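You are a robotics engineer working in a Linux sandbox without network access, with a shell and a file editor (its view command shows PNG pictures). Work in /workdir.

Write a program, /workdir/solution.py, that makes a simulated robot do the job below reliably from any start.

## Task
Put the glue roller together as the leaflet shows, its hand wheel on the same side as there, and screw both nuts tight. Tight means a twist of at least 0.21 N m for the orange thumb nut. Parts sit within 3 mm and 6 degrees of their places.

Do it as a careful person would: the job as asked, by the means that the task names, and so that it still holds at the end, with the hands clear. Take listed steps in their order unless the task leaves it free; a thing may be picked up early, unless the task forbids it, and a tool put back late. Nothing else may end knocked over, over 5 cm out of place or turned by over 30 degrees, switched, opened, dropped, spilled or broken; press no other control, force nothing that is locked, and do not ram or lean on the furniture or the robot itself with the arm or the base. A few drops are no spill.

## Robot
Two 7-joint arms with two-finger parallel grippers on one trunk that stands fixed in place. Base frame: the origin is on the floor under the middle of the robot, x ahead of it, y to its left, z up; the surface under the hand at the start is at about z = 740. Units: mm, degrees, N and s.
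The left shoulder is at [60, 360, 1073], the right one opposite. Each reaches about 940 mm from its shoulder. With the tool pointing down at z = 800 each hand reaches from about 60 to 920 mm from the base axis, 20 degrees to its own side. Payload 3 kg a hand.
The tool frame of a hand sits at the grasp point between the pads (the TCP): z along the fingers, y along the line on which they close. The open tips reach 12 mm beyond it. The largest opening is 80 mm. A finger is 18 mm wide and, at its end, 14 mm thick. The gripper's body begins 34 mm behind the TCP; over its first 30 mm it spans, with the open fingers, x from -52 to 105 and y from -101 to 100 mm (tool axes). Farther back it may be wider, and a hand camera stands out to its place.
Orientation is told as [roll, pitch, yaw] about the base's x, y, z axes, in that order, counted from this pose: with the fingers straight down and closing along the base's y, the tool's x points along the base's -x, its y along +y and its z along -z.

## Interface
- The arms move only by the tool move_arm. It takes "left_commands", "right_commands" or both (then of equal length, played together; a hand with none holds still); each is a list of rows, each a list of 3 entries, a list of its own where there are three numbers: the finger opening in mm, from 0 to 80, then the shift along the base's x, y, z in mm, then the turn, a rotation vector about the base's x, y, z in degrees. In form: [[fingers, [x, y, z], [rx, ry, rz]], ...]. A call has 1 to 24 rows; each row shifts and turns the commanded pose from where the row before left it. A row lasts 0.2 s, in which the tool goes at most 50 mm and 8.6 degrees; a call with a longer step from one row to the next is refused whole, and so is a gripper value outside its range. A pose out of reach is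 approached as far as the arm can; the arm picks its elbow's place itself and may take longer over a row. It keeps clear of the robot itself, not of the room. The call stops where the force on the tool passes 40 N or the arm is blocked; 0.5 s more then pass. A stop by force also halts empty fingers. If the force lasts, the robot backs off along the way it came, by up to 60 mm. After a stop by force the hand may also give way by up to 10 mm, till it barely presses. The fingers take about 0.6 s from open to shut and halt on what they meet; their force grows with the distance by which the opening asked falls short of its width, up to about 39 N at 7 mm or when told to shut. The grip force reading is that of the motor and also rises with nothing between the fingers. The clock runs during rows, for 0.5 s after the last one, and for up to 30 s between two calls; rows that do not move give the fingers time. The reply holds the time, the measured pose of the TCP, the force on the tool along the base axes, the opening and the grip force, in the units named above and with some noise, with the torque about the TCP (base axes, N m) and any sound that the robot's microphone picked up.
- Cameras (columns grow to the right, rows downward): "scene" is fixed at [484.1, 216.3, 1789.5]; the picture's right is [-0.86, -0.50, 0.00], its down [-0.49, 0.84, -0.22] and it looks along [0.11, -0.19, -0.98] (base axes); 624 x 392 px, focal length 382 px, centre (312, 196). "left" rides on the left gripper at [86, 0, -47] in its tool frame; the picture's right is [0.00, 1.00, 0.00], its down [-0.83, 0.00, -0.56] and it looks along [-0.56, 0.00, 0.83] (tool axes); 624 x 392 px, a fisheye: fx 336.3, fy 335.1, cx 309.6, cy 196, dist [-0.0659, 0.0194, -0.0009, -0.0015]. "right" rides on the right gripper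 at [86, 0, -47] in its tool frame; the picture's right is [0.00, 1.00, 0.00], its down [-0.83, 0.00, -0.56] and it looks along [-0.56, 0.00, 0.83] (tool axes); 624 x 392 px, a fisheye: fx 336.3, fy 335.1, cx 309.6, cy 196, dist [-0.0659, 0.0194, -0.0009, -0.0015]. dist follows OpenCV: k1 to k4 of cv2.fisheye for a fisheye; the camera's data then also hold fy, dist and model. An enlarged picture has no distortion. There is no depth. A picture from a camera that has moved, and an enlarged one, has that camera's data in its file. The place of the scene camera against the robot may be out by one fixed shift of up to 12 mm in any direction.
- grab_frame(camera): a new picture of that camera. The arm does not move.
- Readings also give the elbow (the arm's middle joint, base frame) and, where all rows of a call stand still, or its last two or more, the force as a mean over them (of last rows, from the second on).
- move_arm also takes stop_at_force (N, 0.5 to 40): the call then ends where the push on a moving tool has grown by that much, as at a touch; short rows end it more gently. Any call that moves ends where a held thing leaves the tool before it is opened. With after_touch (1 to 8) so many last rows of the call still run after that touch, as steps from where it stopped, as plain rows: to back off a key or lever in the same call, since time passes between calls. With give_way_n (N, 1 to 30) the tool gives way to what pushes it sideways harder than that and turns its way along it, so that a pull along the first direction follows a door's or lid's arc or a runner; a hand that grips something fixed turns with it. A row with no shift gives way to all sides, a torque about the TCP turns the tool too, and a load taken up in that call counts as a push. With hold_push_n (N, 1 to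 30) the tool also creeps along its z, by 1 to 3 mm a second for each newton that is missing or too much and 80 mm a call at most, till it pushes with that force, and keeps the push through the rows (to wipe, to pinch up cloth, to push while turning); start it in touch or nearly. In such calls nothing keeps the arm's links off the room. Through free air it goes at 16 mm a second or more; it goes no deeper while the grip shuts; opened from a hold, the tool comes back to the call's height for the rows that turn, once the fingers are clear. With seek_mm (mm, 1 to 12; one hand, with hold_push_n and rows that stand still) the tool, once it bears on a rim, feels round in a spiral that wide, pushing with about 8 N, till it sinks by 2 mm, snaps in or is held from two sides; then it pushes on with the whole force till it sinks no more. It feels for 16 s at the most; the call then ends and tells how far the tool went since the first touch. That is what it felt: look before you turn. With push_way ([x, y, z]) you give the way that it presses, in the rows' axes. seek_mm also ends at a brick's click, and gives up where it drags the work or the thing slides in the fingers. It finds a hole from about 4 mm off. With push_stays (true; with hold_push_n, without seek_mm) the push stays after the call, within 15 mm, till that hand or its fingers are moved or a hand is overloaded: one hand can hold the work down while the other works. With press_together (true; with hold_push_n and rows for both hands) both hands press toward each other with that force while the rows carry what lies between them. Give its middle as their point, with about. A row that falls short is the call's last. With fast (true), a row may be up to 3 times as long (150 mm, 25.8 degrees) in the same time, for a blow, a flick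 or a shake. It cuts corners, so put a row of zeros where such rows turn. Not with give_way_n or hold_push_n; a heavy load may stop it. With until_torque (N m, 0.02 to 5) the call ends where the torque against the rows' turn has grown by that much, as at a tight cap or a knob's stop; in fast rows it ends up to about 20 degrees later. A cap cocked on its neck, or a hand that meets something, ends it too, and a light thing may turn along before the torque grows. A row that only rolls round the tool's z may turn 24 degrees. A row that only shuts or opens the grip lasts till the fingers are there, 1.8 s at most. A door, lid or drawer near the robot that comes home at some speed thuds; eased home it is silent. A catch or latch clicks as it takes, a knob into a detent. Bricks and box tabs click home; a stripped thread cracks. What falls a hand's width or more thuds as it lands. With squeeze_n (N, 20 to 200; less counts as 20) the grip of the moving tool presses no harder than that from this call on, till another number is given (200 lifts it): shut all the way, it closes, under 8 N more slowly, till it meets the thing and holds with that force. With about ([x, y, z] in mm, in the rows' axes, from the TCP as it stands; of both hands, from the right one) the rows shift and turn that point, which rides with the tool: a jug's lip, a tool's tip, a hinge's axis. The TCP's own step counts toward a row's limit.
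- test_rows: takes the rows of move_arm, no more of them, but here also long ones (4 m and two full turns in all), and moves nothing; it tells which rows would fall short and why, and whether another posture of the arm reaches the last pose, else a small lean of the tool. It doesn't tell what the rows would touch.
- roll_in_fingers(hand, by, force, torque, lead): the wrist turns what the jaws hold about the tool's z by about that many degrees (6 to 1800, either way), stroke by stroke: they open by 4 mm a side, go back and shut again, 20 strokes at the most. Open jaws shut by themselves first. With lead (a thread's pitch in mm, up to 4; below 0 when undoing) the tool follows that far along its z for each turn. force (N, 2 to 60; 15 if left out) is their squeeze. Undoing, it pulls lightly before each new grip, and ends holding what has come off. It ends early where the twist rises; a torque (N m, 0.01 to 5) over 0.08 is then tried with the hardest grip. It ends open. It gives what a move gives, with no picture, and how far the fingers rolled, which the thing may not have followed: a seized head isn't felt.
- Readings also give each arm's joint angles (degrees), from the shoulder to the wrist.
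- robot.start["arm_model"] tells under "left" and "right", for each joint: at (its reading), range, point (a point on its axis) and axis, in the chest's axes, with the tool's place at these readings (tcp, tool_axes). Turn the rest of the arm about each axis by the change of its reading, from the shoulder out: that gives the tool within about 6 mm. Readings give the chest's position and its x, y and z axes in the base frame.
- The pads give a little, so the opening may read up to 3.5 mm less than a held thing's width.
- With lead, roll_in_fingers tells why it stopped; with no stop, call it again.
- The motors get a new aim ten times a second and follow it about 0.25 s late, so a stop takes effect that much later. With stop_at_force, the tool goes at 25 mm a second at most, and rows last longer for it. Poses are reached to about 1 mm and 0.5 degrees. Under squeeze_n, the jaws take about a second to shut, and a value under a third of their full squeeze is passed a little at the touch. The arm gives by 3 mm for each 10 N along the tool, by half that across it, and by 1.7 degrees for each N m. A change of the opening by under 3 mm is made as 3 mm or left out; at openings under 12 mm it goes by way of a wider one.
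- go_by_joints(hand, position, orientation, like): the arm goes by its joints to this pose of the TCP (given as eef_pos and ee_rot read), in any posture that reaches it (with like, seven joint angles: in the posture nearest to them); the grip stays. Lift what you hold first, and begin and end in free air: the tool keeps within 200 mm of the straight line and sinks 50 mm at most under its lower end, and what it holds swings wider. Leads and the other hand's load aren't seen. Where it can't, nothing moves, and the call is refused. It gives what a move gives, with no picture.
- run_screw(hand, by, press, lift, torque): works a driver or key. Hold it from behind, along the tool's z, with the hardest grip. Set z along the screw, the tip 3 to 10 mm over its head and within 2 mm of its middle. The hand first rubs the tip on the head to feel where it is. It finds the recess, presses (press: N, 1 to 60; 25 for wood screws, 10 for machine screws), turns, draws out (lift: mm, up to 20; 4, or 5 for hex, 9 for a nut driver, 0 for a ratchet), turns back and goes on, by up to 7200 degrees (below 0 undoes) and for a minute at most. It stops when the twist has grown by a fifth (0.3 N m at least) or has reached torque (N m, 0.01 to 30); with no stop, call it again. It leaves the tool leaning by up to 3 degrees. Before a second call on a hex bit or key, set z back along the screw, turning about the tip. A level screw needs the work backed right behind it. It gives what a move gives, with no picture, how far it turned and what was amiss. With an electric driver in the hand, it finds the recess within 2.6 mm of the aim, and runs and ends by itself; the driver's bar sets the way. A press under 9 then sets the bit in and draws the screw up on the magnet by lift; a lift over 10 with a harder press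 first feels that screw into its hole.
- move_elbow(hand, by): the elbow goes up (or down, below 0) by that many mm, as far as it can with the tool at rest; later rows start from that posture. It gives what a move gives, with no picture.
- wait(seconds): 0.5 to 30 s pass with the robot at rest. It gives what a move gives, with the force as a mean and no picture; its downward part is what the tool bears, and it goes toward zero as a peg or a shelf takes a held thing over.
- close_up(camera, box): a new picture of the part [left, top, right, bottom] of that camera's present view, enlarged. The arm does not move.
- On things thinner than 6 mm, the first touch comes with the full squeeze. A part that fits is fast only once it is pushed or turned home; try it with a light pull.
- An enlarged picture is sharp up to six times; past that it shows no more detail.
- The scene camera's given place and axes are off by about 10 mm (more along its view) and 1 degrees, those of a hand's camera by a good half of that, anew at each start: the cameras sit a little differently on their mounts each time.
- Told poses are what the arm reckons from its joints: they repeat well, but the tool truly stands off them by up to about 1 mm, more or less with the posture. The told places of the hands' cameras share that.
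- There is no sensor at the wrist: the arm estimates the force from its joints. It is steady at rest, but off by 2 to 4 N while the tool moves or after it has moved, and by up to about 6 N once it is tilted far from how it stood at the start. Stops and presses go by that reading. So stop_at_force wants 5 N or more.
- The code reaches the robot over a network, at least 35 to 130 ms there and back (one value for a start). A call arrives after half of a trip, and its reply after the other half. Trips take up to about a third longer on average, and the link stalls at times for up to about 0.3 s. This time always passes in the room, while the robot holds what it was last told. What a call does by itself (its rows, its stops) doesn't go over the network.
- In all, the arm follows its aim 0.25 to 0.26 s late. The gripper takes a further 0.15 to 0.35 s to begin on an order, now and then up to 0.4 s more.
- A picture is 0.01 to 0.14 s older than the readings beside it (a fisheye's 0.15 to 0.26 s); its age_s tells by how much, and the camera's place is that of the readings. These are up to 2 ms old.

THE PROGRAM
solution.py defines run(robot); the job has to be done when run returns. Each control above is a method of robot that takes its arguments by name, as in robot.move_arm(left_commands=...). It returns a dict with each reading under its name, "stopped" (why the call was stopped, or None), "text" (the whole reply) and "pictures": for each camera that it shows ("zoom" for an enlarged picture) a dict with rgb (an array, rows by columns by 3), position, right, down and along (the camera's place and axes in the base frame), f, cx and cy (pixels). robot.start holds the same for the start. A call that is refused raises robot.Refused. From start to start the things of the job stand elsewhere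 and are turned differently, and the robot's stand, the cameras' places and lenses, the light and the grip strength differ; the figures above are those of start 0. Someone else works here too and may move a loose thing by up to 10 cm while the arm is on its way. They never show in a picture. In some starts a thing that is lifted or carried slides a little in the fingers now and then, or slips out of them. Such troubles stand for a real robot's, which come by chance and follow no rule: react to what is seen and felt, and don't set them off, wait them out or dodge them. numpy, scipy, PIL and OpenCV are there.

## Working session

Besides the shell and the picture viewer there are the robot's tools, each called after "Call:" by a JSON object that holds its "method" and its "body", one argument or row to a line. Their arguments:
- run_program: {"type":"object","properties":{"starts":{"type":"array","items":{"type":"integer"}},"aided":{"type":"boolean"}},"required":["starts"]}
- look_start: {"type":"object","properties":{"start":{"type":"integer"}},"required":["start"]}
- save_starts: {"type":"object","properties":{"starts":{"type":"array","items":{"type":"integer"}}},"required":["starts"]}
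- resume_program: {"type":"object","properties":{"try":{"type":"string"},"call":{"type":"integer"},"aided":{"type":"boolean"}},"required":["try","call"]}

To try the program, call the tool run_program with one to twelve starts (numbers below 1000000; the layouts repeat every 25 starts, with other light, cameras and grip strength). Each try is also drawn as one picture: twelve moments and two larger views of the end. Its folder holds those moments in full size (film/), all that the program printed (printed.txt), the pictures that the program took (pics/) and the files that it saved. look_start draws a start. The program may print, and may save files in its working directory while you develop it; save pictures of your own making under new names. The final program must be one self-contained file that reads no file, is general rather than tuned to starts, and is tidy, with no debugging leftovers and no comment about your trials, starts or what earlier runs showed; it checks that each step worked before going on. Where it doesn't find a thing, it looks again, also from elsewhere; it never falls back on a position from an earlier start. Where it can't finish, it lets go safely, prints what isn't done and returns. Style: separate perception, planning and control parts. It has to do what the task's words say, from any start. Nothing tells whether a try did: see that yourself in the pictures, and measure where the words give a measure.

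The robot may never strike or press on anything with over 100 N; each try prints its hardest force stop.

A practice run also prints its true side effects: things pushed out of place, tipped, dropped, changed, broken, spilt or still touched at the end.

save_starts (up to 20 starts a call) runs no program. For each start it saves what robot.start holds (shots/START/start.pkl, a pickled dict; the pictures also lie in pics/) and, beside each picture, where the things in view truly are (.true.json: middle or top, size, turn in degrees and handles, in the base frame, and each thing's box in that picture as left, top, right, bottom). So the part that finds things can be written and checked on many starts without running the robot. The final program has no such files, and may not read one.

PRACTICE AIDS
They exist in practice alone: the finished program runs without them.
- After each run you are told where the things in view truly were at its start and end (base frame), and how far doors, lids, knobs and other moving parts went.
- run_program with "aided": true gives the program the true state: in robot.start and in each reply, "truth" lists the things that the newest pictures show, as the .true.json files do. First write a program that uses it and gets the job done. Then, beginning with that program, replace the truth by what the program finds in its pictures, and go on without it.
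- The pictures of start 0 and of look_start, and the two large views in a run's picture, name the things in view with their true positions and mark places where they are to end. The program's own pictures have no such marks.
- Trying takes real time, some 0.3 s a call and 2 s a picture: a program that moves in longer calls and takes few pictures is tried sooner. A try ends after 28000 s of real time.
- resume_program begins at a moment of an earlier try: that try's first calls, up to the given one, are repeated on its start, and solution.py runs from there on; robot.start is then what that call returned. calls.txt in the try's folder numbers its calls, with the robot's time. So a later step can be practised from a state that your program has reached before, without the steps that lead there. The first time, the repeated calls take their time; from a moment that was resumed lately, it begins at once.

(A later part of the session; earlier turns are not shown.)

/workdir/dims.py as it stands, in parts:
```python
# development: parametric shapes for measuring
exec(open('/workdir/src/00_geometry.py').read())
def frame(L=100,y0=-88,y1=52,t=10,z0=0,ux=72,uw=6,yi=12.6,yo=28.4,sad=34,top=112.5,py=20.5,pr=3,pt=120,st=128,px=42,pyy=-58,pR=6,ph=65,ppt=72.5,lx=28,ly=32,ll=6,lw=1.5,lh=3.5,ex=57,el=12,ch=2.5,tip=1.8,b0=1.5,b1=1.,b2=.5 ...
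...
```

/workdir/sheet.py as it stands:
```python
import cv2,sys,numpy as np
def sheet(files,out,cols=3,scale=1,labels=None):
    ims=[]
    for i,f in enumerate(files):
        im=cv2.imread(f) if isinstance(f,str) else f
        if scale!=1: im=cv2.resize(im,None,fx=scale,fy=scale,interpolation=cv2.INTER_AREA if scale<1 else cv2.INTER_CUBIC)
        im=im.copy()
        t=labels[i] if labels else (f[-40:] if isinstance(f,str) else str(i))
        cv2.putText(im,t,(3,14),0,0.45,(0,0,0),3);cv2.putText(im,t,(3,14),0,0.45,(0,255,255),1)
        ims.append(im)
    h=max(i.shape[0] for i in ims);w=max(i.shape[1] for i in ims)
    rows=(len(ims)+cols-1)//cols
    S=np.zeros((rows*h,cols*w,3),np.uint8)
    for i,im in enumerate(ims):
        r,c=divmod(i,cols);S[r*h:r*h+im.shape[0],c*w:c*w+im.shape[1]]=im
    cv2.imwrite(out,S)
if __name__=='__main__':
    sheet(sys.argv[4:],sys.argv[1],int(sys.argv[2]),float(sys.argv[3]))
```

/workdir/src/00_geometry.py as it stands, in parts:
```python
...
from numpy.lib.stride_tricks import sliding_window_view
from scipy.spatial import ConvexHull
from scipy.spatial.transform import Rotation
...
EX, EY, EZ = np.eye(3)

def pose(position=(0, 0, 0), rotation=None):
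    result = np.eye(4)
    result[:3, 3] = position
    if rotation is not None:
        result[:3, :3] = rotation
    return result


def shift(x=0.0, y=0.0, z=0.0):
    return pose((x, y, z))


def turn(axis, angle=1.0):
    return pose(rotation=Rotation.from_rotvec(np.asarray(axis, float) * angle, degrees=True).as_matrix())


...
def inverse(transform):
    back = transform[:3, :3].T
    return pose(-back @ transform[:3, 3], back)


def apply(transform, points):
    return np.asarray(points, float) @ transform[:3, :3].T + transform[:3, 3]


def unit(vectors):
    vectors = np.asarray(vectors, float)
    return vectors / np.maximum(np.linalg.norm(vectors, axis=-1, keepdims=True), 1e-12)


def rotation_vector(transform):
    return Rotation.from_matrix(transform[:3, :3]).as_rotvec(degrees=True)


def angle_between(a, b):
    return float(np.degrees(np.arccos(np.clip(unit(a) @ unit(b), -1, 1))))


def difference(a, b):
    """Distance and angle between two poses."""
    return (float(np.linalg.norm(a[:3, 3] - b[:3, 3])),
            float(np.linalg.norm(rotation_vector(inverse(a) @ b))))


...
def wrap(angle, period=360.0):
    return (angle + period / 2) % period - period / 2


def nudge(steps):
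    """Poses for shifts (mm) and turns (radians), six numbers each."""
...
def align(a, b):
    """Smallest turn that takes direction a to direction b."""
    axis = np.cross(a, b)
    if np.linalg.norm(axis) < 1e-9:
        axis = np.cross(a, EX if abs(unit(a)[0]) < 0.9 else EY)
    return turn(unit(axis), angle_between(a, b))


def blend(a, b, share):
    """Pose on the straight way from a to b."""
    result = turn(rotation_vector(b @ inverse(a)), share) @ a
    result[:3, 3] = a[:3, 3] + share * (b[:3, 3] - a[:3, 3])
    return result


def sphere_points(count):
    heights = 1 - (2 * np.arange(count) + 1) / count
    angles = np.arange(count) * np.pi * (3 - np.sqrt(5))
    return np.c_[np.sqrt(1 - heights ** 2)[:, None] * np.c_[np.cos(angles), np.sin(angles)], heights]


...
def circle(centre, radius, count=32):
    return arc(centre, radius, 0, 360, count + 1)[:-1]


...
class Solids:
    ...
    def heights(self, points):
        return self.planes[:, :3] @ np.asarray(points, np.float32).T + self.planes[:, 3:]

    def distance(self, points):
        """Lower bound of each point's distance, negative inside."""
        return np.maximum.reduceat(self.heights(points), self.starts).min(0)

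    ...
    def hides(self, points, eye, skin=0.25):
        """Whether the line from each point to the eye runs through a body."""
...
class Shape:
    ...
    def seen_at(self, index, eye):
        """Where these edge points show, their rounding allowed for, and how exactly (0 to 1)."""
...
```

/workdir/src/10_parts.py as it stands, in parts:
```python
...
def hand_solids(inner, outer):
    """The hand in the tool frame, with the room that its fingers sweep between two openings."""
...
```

```bash
cd /workdir; python3 - <<'EOF'
p='src/00_geometry.py'
s=open(p).read()
s=s.replace('''        return self

    def facing''','''        spread = self.solids.low + (self.solids.high - self.solids.low) * (
            np.arange(2000)[:, None] * np.sqrt([2, 3, 5]) % 1)
        self.inner = spread[self.solids.distance(spread) < -0.5][:30]
        return self

    def facing''')
open(p,'w').write(s)
EOF
cat > src/20_perception.py <<'EOF'


# ======================================================================================
# Perception: colour patches say where to look, fitted edges say what lies there and how
# ======================================================================================
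PICTURE_SIZE = np.array([624, 392])
# Each colour is a polygon over log(red / green) and log(green / blue).
COLOURS = {"orange": [(0.40, 0.30), (0.46, 0.62), (0.8, 1.6), (1.6, 1.6), (0.9, 0.42)],
           "gold": [(0.08, 0.60), (0.42, 0.64), (0.8, 1.6), (0.8, 3), (0.0, 3)],
           "blue": [(-0.08, -0.22), (-0.22, -0.1), (-1.2, -0.3), (-1.2, -1.5), (-0.08, -1.5)],
           "green": [(-0.22, 0.27), (-0.2, 1.2), (-1.5, 1.2), (-1.2, 0.36)],
           "red": [(0.27, -0.2), (0.30, 0.13), (0.6, 0.30), (1.4, 0.5), (1.4, -0.2)],
           "grey": [(-0.12, -0.25), (-0.07, 0.02), (0.0, 0.16), (0.06, 0.17), (0.10, 0.08), (0.08, -0.25)]}
ON_TABLE = np.array([20, 20, 0.4, 0.12, 0.12, 10])
LOOSE = np.array([10, 10, 10, 20, 20, 20])
PICTURE_SLACK = np.array([0.4, 0.4, 0.4, 0.05, 0.05, 0.05])


def certainty(spread):
    """Inverse variances for spreads in mm and degrees."""
    return np.diag(np.r_[spread[:3], np.radians(spread[3:])] ** -2.0)


def as_step(transform):
    return np.r_[transform[:3, 3], np.radians(rotation_vector(transform))]


def told_pose(shot):
    axes = np.array([shot["right"], shot["down"], shot["along"]]).T
    return pose(shot["position"], Rotation.from_matrix(axes).as_matrix())


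class Camera:
    """A hand camera: its lens, its told place on the hand, and the correction found for that."""

    def __init__(self, shot, tool):
        self.focal = np.array([shot["f"], shot.get("fy", shot["f"])])
        self.middle = np.array([shot["cx"], shot["cy"]])
        self.distortion = shot.get("dist")
        self.correction = np.eye(4)
        self.certainty = certainty(np.array([3, 3, 4, 0.7, 0.7, 0.7]))
        self.mount, self.readings = inverse(tool) @ told_pose(shot), 1

    def note(self, shot, tool):
        self.readings += 1
        self.mount = blend(self.mount, inverse(tool) @ told_pose(shot), 1 / self.readings)

    def pixels(self, points):
        """Where points, given in the camera's frame, fall in its whole picture."""
        off_axis = np.arctan2(np.linalg.norm(points[..., :2], axis=-1), points[..., 2])[..., None]
        if self.distortion is None:
            spread = np.tan(np.minimum(off_axis, 1.4))
        else:
            powers = np.minimum(off_axis, 1.3) ** (2 * np.arange(1, 5))
            spread = off_axis * (1 + powers @ np.asarray(self.distortion)[:, None])
        return self.middle + self.focal * spread * unit(points[..., :2])


class Picture:
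    """An enlarged picture, free of distortion, with the hand as it stood in it."""

    def __init__(self, shot, camera, hand):
        self.rgb, self.focal, self.middle = shot["rgb"], shot["f"], np.array([shot["cx"], shot["cy"]])
        self.told, self.camera, self.hand = told_pose(shot), camera, hand
        self.tool = self.told @ inverse(camera.mount)
        self._gradients = {}

    @property
    def pose(self):
        return self.told @ self.camera.correction

    @property
    def eye(self):
        return self.pose[:3, 3]

    def project(self, points):
        seen = apply(inverse(self.pose), points)
        return self.focal * seen[..., :2] / np.maximum(seen[..., 2:], 1) + self.middle

    def rays(self, pixels):
        flat = (np.asarray(pixels, float) - self.middle) / self.focal
        return np.concatenate([flat, np.ones_like(flat[..., :1])], -1) @ self.pose[:3, :3].T

    def on_level(self, pixels, height):
        rays = self.rays(pixels)
        return self.eye + rays * (height - self.eye[2]) / np.minimum(rays[..., 2:], -0.05)

    def shows(self, points, blockers=()):
        """Whether the points lie in the picture and clear of the hand and the blockers."""
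        pixels = self.project(points)
        clear = ((pixels > 3) & (pixels < np.array(self.rgb.shape[1::-1]) - 4)).all(1)
        for solids, place in [(self.hand, self.tool)] + [(thing.solids, thing.pose) for thing in blockers]:
            back, index = inverse(place), np.flatnonzero(clear)
            if len(index):
                eye = apply(back, self.eye)
                local = apply(back, points[index])
                clear[index] = ~solids.hides(local, eye + 35 * unit(local.mean(0) - eye))
        return clear

    def gradients(self, level):
        if level not in self._gradients:
            image = 100 * np.log(self.rgb.astype(np.float32) + 30)
            for _ in range(level):
                image = cv2.pyrDown(image)
            image = cv2.GaussianBlur(image, (0, 0), 0.6 if level else 1.0)
            self._gradients[level] = [cv2.Sobel(image, -1, *way, scale=1 / 8) for way in ((1, 0), (0, 1))]
        return self._gradients[level]

    def match(self, pixels, normals, reach):
        """For each pixel: how far along its normal the likeliest edge lies, and how good that is."""
        level = int(np.clip(np.ceil(np.log2(reach / 3.5)), 0, 3))
        scale = 2 ** level
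        steps = np.arange(-int(2.5 * reach / scale) - 2, int(2.5 * reach / scale) + 3)
        probes = (pixels[:, None] / scale + steps[:, None] * normals[:, None]).astype(np.float32)
        dx, dy = (cv2.remap(image, probes, None, cv2.INTER_LINEAR) for image in self.gradients(level))
        nx, ny = normals.astype(np.float32).T[..., None, None]
        across, along = (np.sqrt(np.einsum("ijk,ijk->ij", part, part))
                         for part in (dx * nx + dy * ny, dy * nx - dx * ny))
        inner = across[:, 1:-1]
        strength = np.maximum(inner - 1.5 * along[:, 1:-1], 0)
        strength *= (inner >= across[:, :-2]) & (inner > across[:, 2:])
        quality = strength ** 2 / (strength ** 2 + 9) * (0.72 + 0.1 * np.log1p(strength))
        quality *= np.exp(-0.5 * (steps[1:-1] * scale / reach) ** 2)
        rows, best = np.arange(len(pixels)), quality.argmax(1)
        before, peak, after = (across[rows, best + k] for k in range(3))
        between = np.clip(0.5 * (after - before) / np.maximum(2 * peak - before - after, 1e-6), -0.5, 0.5)
        return (steps[best + 1] + between) * scale, quality[rows, best]

    @cached_property
    def edges(self):
        """Both ends of a short stroke through each edge pixel."""
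        dx, dy = self.gradients(1)
        rows, columns = np.nonzero(cv2.Canny((16 * dx).astype(np.int16), (16 * dy).astype(np.int16),
                                             28, 52, L2gradient=True))
        dx, dy = dx[rows, columns], dy[rows, columns]
        strongest = np.arange(len(rows)), (dx ** 2 + dy ** 2).argmax(1)
        pixels = 2.0 * np.c_[columns, rows]
        return pixels, pixels + unit(np.c_[-dy[strongest], dx[strongest]])

    @cached_property
    def colours(self):
        """A mask for each colour."""
        image = np.log(cv2.GaussianBlur(self.rgb.astype(np.float32), (0, 0), 1.3) + 8)
        cells = np.clip((image[..., :2] - image[..., 1:] + 2) * 100, 0, 499).astype(int)
        return {name: cv2.fillPoly(np.zeros((500, 500), np.uint8), [np.int32((np.array(corners) + 2) * 100)],
                                   1)[cells[..., 1], cells[..., 0]] for name, corners in COLOURS.items()}

    def tint(self, points, colour):
        """1 where the picture has that colour at a point, else 0."""
        pixels = self.project(points).astype(np.float32).reshape(-1, points.shape[-2], 2)
        return cv2.remap(self.colours[colour], pixels, None, cv2.INTER_NEAREST).reshape(points.shape[:-1])


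@dataclass(eq=False)
class Patch:
    """A stretch of one colour: where it lies and how many square mm it covers."""
    colour: str
    centre: np.ndarray
    area: float
    radius: float
    pictures: list = field(default_factory=list)


def colour_patches(picture, colours, known=(), height=TABLE_TOP + 18):
    """Patches of these colours that neither the hand nor a known thing accounts for."""
    free = np.ones(picture.rgb.shape[:2], np.uint8)
    for solids, place in [(picture.hand, picture.tool)] + [(thing.solids, thing.pose) for thing in known]:
        for body in solids.bodies:
            corners = apply(place, body)
            if apply(inverse(picture.pose), corners)[:, 2].min() > 15:
                outline = cv2.convexHull(picture.project(corners).astype(np.int32))
                cv2.fillConvexPoly(free, outline, 0)
    free = cv2.erode(free, np.ones((9, 9), np.uint8))
    patches = []
    for colour in colours:
        mask = cv2.morphologyEx(picture.colours[colour] * free, cv2.MORPH_OPEN, np.ones((4, 4), np.uint8))
        mask = cv2.morphologyEx(mask, cv2.MORPH_CLOSE, np.ones((9, 9), np.uint8))
        count, labels, boxes, middles = cv2.connectedComponentsWithStats(mask)
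        for label in range(1, count):
            centre = picture.on_level(middles[label], height)
            scale = apply(inverse(picture.pose), centre)[2] / picture.focal
            area = boxes[label, cv2.CC_STAT_AREA] * scale ** 2
            if area > 120:
                pixels = np.argwhere(labels == label)[::5, ::-1]
                radius = np.linalg.norm(pixels - middles[label], axis=1).max() * scale
                patches.append(Patch(colour, centre, area, radius))
    return patches


@dataclass(eq=False)
class Match:
    """A fitted pose: how well the edges agree, what share of them showed, and how much had the colour."""
    pose: np.ndarray
    score: float
    seen: float
    tint: float


def edge_pulls(picture, points, tangents, reach):
    """For edge points in the camera's frame: the way to each one's edge, its distance, weight and quality."""
    depth = np.maximum(points[:, 2:], 10)
    flat = points[:, :2] / depth
    normals = unit(tangents[:, :2] - flat * tangents[:, 2:])[:, ::-1] * (-1, 1)
    scale = picture.focal / depth[:, 0]
    reach = max(1.5, reach * np.median(scale))
    offsets, quality = picture.match(picture.focal * flat + picture.middle, normals, reach)
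    weights = quality / (1 + (1.5 * offsets / reach) ** 2) / (0.3 ** 2 + scale ** -2)
    return np.c_[normals, -(normals * flat).sum(1)], offsets / scale, weights, quality


def fit(kind, start, pictures, spread, reach, blockers=(), calibrate=False):
    """Move a shape from `start` till its edges lie on those of the pictures.

    spread tells how far it may be off (mm and degrees, in its own axes), reach how far edges are sought.
    With calibrate, the camera's place on the hand is corrected as well."""
    shape, camera = kind.shape, pictures[0].camera
    several = len(pictures) > 1
    state = np.zeros((2 + len(pictures), 6))
    priors = [certainty(spread), camera.certainty if calibrate else 1e12 * np.eye(6)]
    priors += [certainty(PICTURE_SLACK) if several else 1e12 * np.eye(6)] * len(pictures)
    reaches = np.repeat(np.geomspace(reach, 0.2, 2 + int(2 * np.log(reach / 0.2))), 2)
    place, views = start, []
    for round_number, reach in enumerate(reaches):
        if round_number in (0, len(reaches) // 2):
            views = [_showing(shape, place, picture, blockers) for picture in pictures]
        normal, target = block_diag(*priors), -block_diag(*priors) @ state.ravel()
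        scores = np.zeros(2)
        for k, (picture, (index, points, exactness, _)) in enumerate(zip(pictures, views)):
            if len(index) < 10:
                continue
            view = inverse(picture.pose @ nudge(state[1]) @ nudge(state[2 + k])) @ place
            seen = apply(view, points)
            ways, misses, weights, quality = edge_pulls(picture, seen, shape.tangents[index] @ view[:3, :3].T, reach)
            own = ways @ view[:3, :3]
            rates = np.zeros((len(index), len(state), 6))
            rates[:, 0] = np.c_[own, np.cross(points, own)]
            rates[:, 1] = rates[:, 2 + k] = -np.c_[ways, np.cross(seen, ways)]
            rates = rates.reshape(len(index), -1)
            weights = weights * exactness * shape.weights[index]
            normal += rates.T @ (rates * weights[:, None])
            target += rates.T @ (weights * misses)
            scores += quality @ shape.weights[index], shape.weights[index].sum()
        steps = np.linalg.solve(normal, target).reshape(-1, 6)
        place = place @ nudge(steps[0])
        state += steps
        state[0] = as_step(inverse(start) @ place)
    match = Match(place, scores[0] / max(scores[1], 1), np.mean([view[3] for view in views]),
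                  tint_share(kind, place, pictures, blockers))
    if calibrate and match.score > 0.45:
        camera.correction = camera.correction @ nudge(state[1])
        camera.certainty = np.linalg.inv(np.linalg.inv(normal)[6:12, 6:12])
    return match


def _showing(shape, place, picture, blockers):
    eye = apply(inverse(place), picture.eye)
    facing = shape.facing(eye)
    index = facing[picture.shows(apply(place, shape.points[facing]), blockers)]
    return (index, *shape.seen_at(index, eye), shape.weights[index].sum() / max(shape.weights[facing].sum(), 1))


def tint_share(kind, place, pictures, blockers=()):
    if not kind.colour:
        return 1.0
    points = apply(place, kind.shape.inner)
    tints = np.concatenate([picture.tint(points, kind.colour)[picture.shows(points, blockers)]
                            for picture in pictures])
    return float(tints.mean()) if len(tints) else 0.0


@lru_cache(maxsize=None)
def ways_to_lie(kind):
    """Poses that cover all the ways in which a thing may lie, its lowest point at height 0."""
    shape = kind.shape
    if kind.stands:
        return np.array([turn(EZ, yaw) @ shift(*-shape.centre[:2]) for yaw in range(0, 360 // len(kind.twins), 6)])
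    if kind.rolls:
        leans, yaw_step = [turn(EY, angle) for angle in range(-24, 25, 6)], 6
    else:
        large = shape.radius > 45
        ups = np.vstack([np.eye(3), -np.eye(3), sphere_points(160 if large else 120)])
        twins = np.array(kind.twins)[:, :3, :3]
        ups = [up for up in ups if (twins @ up @ (0.1, 0.2, 1)).max() < up @ (0.1, 0.2, 1) + 0.03]
        leans, yaw_step = [align(up, EZ) for up in ups], 10 if large else 15
    poses = np.array([turn(EZ, yaw) @ lean @ pose(-shape.centre) for lean in leans for yaw in range(0, 360, yaw_step)])
    poses[:, 2, 3] -= (poses[:, 2, :3] @ shape.solids.corners.T + poses[:, 2, 3:]).min(1)
    return poses


def _outlines(shape, poses, picture):
    """Points and tangents, in the shape's frame, of the edges that each pose shows."""
    sights = picture.eye - poses[:, :3, :3] @ shape.centre - poses[:, :3, 3]
    index = np.array([shape.outline(sight @ place[:3, :3]) for sight, place in zip(sights, poses)])
    return shape.points[index], shape.tangents[index]


def _placed(poses, points):
    return points @ poses[:, :3, :3].transpose(0, 2, 1) + poses[:, None, :3, 3]


def scan(kind, poses, pictures, cell, half):
    """Slide each pose over a grid on the table; give the best place and its merit for each."""
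    shape, width, bins = kind.shape, 2 * half + 1, 8
    height = np.mean(poses[:, 2, :3] @ shape.centre + poses[:, 2, 3])
    merits = np.zeros((len(poses), width, width), np.float32)
    for picture in pictures:
        eye = picture.eye

        def cast(points):
            share = (height - eye[2]) / np.minimum(points[..., 2:] - eye[2], -60)
            return (eye + (points - eye) * share)[..., :2] / cell

        points, tangents = _outlines(shape, poses, picture)
        spots, inner = cast(_placed(poses, points)), cast(_placed(poses, shape.inner))
        ways = cast(_placed(poses, points + tangents)) - spots
        everywhere = np.concatenate([spots, inner], 1).reshape(-1, 2)
        corner = np.floor(everywhere.min(0)) - half
        size = (np.ceil(everywhere.max(0)) + half + 1 - corner).astype(int)

        here, ahead = (picture.on_level(pixels, height)[:, :2] / cell for pixels in picture.edges)
        slopes = np.arctan2(*(ahead - here).T) * bins / np.pi
        here = np.round(2 * (here - corner)).astype(int)
        inside = ((here >= 0) & (here < 2 * size)).all(1)
        maps = np.zeros((bins + 1, *size), np.float32)
        for k in range(bins):
            far = np.ones(2 * size, np.uint8)
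            far[tuple(here[inside & (np.abs(wrap(slopes - k, bins)) < 0.95)].T)] = 0
            maps[k] = np.exp(-cv2.distanceTransform(far, cv2.DIST_L2, 3)[::2, ::2].clip(0, 20) ** 2 / 7)
        maps[:bins] += 0.5 - 0.5 * maps[:bins].mean(0)
        if kind.colour:
            grid = (np.moveaxis(np.indices(size), 0, -1) + corner) * cell
            maps[bins] = picture.tint(np.dstack([grid, np.full(size, height)]), kind.colour)
        windows = sliding_window_view((maps * 160).astype(np.uint8), (width, width), axis=(1, 2))

        channels = np.round(np.arctan2(ways[..., 0], ways[..., 1]) * bins / np.pi).astype(int) % bins
        channels = np.c_[channels, np.full(inner.shape[:2], bins)]
        cells = np.round(np.concatenate([spots, inner], 1) - corner).astype(int) - half
        for first in range(0, len(poses), 200):
            part = slice(first, first + 200)
            merits[part] += windows[channels[part], cells[part, :, 0], cells[part, :, 1]].sum(1, dtype=np.uint16)
    merits = merits.reshape(len(poses), -1)
    moved = poses.copy()
    moved[:, :2, 3] += (np.c_[np.divmod(merits.argmax(1), width)] - half) * cell
    return moved, merits.max(1)


def settle(kind, poses, pictures, reach):
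    """Pull many poses onto the pictures' edges at once; give the better ones, best first."""
    shape = kind.shape
    damping = certainty(ON_TABLE / 4 if kind.stands else LOOSE / 8) + 1e9 * np.diag([0, 0, 0, kind.rolls, 0, 0])
    if kind.stands:
        damping += 1e9 * np.diag([0, 0, 1, 1, 1, 0])
    for share in (1.3, 0.9, 0.6, 0.4):
        outlines = [_outlines(shape, poses, picture) for picture in pictures]
        for _ in range(3):
            normal, target, merits = np.tile(damping, (len(poses), 1, 1)), 0, 0
            for picture, (points, tangents) in zip(pictures, outlines):
                views = inverse(picture.pose) @ poses
                ways, misses, weights, quality = (part.reshape(*points.shape[:2], -1) for part in edge_pulls(
                    picture, _placed(views, points).reshape(-1, 3),
                    (tangents @ views[:, :3, :3].transpose(0, 2, 1)).reshape(-1, 3), reach * share))
                own = ways @ views[:, :3, :3]
                rates = np.concatenate([own, np.cross(points, own)], -1)
                weighted = (rates * weights).transpose(0, 2, 1)
                normal, target = normal + weighted @ rates, target + weighted @ misses
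                merits = merits + quality.mean((1, 2))
            poses = poses @ nudge(np.linalg.solve(normal, target)[..., 0])
        poses = poses[np.argsort(-merits)[:max(12, len(poses) * 2 // 3)]]
    return poses


def same_pose(kind, a, b, distance, angle):
    """Whether two poses of a thing agree, its symmetry allowed for."""
    if np.linalg.norm(apply(a, kind.shape.centre) - apply(b, kind.shape.centre)) > distance:
        return False
    if kind.rolls:
        return min(angle_between(a[:3, 0], (b @ twin)[:3, 0]) for twin in kind.twins) < angle
    if kind is NUT:
        return angle_between(a[:3, 2], b[:3, 2]) < angle
    return min(difference(a, b @ twin)[1] for twin in kind.twins) < angle


def upright(kind, place):
    """Of the poses that look the same, the one whose z points up the most."""
    if kind.rolls:
        return place @ turn(EX, np.degrees(np.arctan2(-place[2, 1], place[2, 2])))
    return max((place @ twin for twin in kind.twins), key=lambda option: round(option[2, 2], 3))


def search(kind, seeds, pictures, span, levels=(0.0,), blockers=()):
    """The pose of a thing that suits the pictures best, within `span` of one of the seeds."""
    cell = 6.0 if kind.stands else 3.0 if kind.shape.radius > 45 else 2.0
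    starts = np.concatenate([shift(*seed[:2], TABLE_TOP + level) @ ways_to_lie(kind)
                             for seed in seeds for level in levels])
    poses, merits = scan(kind, starts, pictures, cell, int(span / cell))
    finalists = []
    for place in settle(kind, poses[np.argsort(-merits)[:90]], pictures, cell):
        if len(finalists) < 4 and not any(same_pose(kind, place, other, cell, 8) for other in finalists):
            finalists.append(place)
    matches = [fit(kind, place, pictures, ON_TABLE if kind.stands else LOOSE, cell / 2, blockers)
               for place in finalists]
    best = max(matches, key=lambda match: match.score * min(1, match.seen / 0.3))
    best.pose = upright(kind, best.pose)
    return best
EOF
sed -i 's/^from scipy.spatial import ConvexHull/from scipy.linalg import block_diag\nfrom scipy.spatial import ConvexHull/' src/00_geometry.py
cat > build.py <<'EOF'
"""build.py [dev files...]: join src/*.py (and the dev files) into solution.py"""
import glob,sys
text=''.join(open(f).read() for f in sorted(glob.glob('/workdir/src/*.py')))
open('/workdir/lib.py','w').write(text)
if sys.argv[1:]!=['lib']:
    for f in sys.argv[1:]: text+='\n\n'+open(f).read()
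    open('/workdir/solution.py','w').write(text)
EOF
cat > dev.py <<'EOF'
import pickle,time,sys,glob,json
from lib import *
from sheet import sheet
np.set_printoptions(precision=2,suppress=True,linewidth=170)
def rpy(T): return Rotation.from_matrix(T[:3,:3]).as_euler('xyz',degrees=True)
def show(T): return f'{T[:3,3]} {rpy(T)}'
def draw(pic,items,z=1,flip=True):
    im=cv2.resize(pic.rgb[:,:,::-1],None,fx=z,fy=z,interpolation=cv2.INTER_CUBIC)
    cols=[(255,255,0),(255,0,255),(0,255,0),(0,0,255)]
    for j,(kind,T) in enumerate(items):
        s=kind.shape;idx=s.facing(apply(inverse(T),pic.eye));P=apply(T,s.points[idx])
        for u in pic.project(P[pic.shows(P)]):cv2.circle(im,tuple(int(a) for a in ((u+.5)*z-.5)*16),12,cols[j%4],-1,cv2.LINE_AA,4)
    return np.ascontiguousarray(im[::-1,::-1]) if flip else im
EOF
cat > tmp/t1.py <<'EOF'
t0=__import__('time').time()
from dev import *
print('import',time.time()-t0)
st=pickle.load(open('shots/5/start.pkl','rb'))
R0=np.diag([-1.,1,-1])
cams={h:Camera(st['pictures'][h],pose(st[h+'_eef_pos'],Rotation.from_euler('xyz',st[h+'_ee_rot'],degrees=True).as_matrix()@R0)) for h in('left','right')}
cams['left'].correction=nudge(np.r_[.9,2.7,-1,np.radians([-.56,-.42,-.02])])
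cams['right'].correction=nudge(np.r_[.1,-.5,-1.9,np.radians([.06,.22,.22])])
def P(f):
    r=pickle.load(open(f,'rb'));return Picture(r['pictures']['zoom'],cams[r['hand']],hand_solids(80,80)),np.array(r['target'],float)
ims=[]
for n,kind,lv in(('br',BRONZE,(0,8)),('ny',NYLON,(0,8)),('nt',NYLON,(0,8)),('bl',CAP,(0,8)),('bar',BAR,(0,8)),('ft',FEED_TABLE,(0,8)),('nut',NUT,(0,8)),('nut2',NUT,(0,8)),('tr',TROUGH,(0,8)),('rub',RUBBER,(0,7,14)),('st',STEEL,(0,7,14)),('rub',ROLLER_BOARD,(0,))):
    ps=[P(f'runs/006_start5/{n}{k}.pkl') for k in(0,1)];t=time.time()
    m=search(kind,[ps[0][1]+[7,-5,0]],[p for p,_ in ps],16 if not kind.stands else 40,lv)
    print(n,len(ways_to_lie(kind)),show(m.pose),'%.2f %.2f %.2f  %.1fs'%(m.score,m.seen,m.tint,time.time()-t))
    ims.append(draw(ps[1][0],[(kind,m.pose)]))
sheet(ims,'tmp/a.png',4,.7)
EOF
python3 build.py lib; ./py tmp/t1.py
```

```text
import 1.3156445026397705
br 1680 [ 738.02 -217.33  756.7 ] [  -0.05    0.16 -162.19] 0.74 1.00 0.77  0.9s
ny 864 [ 781.58 -260.48  769.64] [ -0.02   0.09 -90.32] 0.78 1.00 0.48  0.7s
nt 864 [ 844.78 -178.47  753.75] [  -1.95  -80.05 -178.24] 0.69 1.00 0.87  0.5s
bl 1680 [ 681.8  -365.65  756.59] [  0.06  -0.13 -15.12] 0.90 1.00 0.95  0.8s
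bar 864 [ 698.19 -322.2   751.77] [-0.24  0.16 89.57] 0.88 1.00 0.73  0.5s
ft 5976 [ 618.44 -262.21  747.85] [-0.03 -0.12  2.16] 0.83 1.00 0.93  1.8s
nut 672 [ 623.07 -340.22  748.25] [  -0.13    0.02 -165.63] 0.88 1.00 0.88  0.5s
nut2 672 [ 574.91 -416.88  747.82] [49.41 -2.81  2.02] 0.88 1.00 1.00  0.4s
tr 3276 [554.06 198.63 746.79] [   7.      2.36 -107.08] 0.83 1.00 0.85  0.9s
rub 540 [702.35 264.15 771.69] [  0.    0.1 -89.1] 0.78 1.00 0.95  0.4s
st 540 [850.08 282.36 769.28] [0.   2.25 5.73] 0.61 1.00 0.82  0.5s
rub 60 [700.32 254.09 740.09] [  0.07   0.01 -89.13] 0.69 0.65 1.00  0.3s
```

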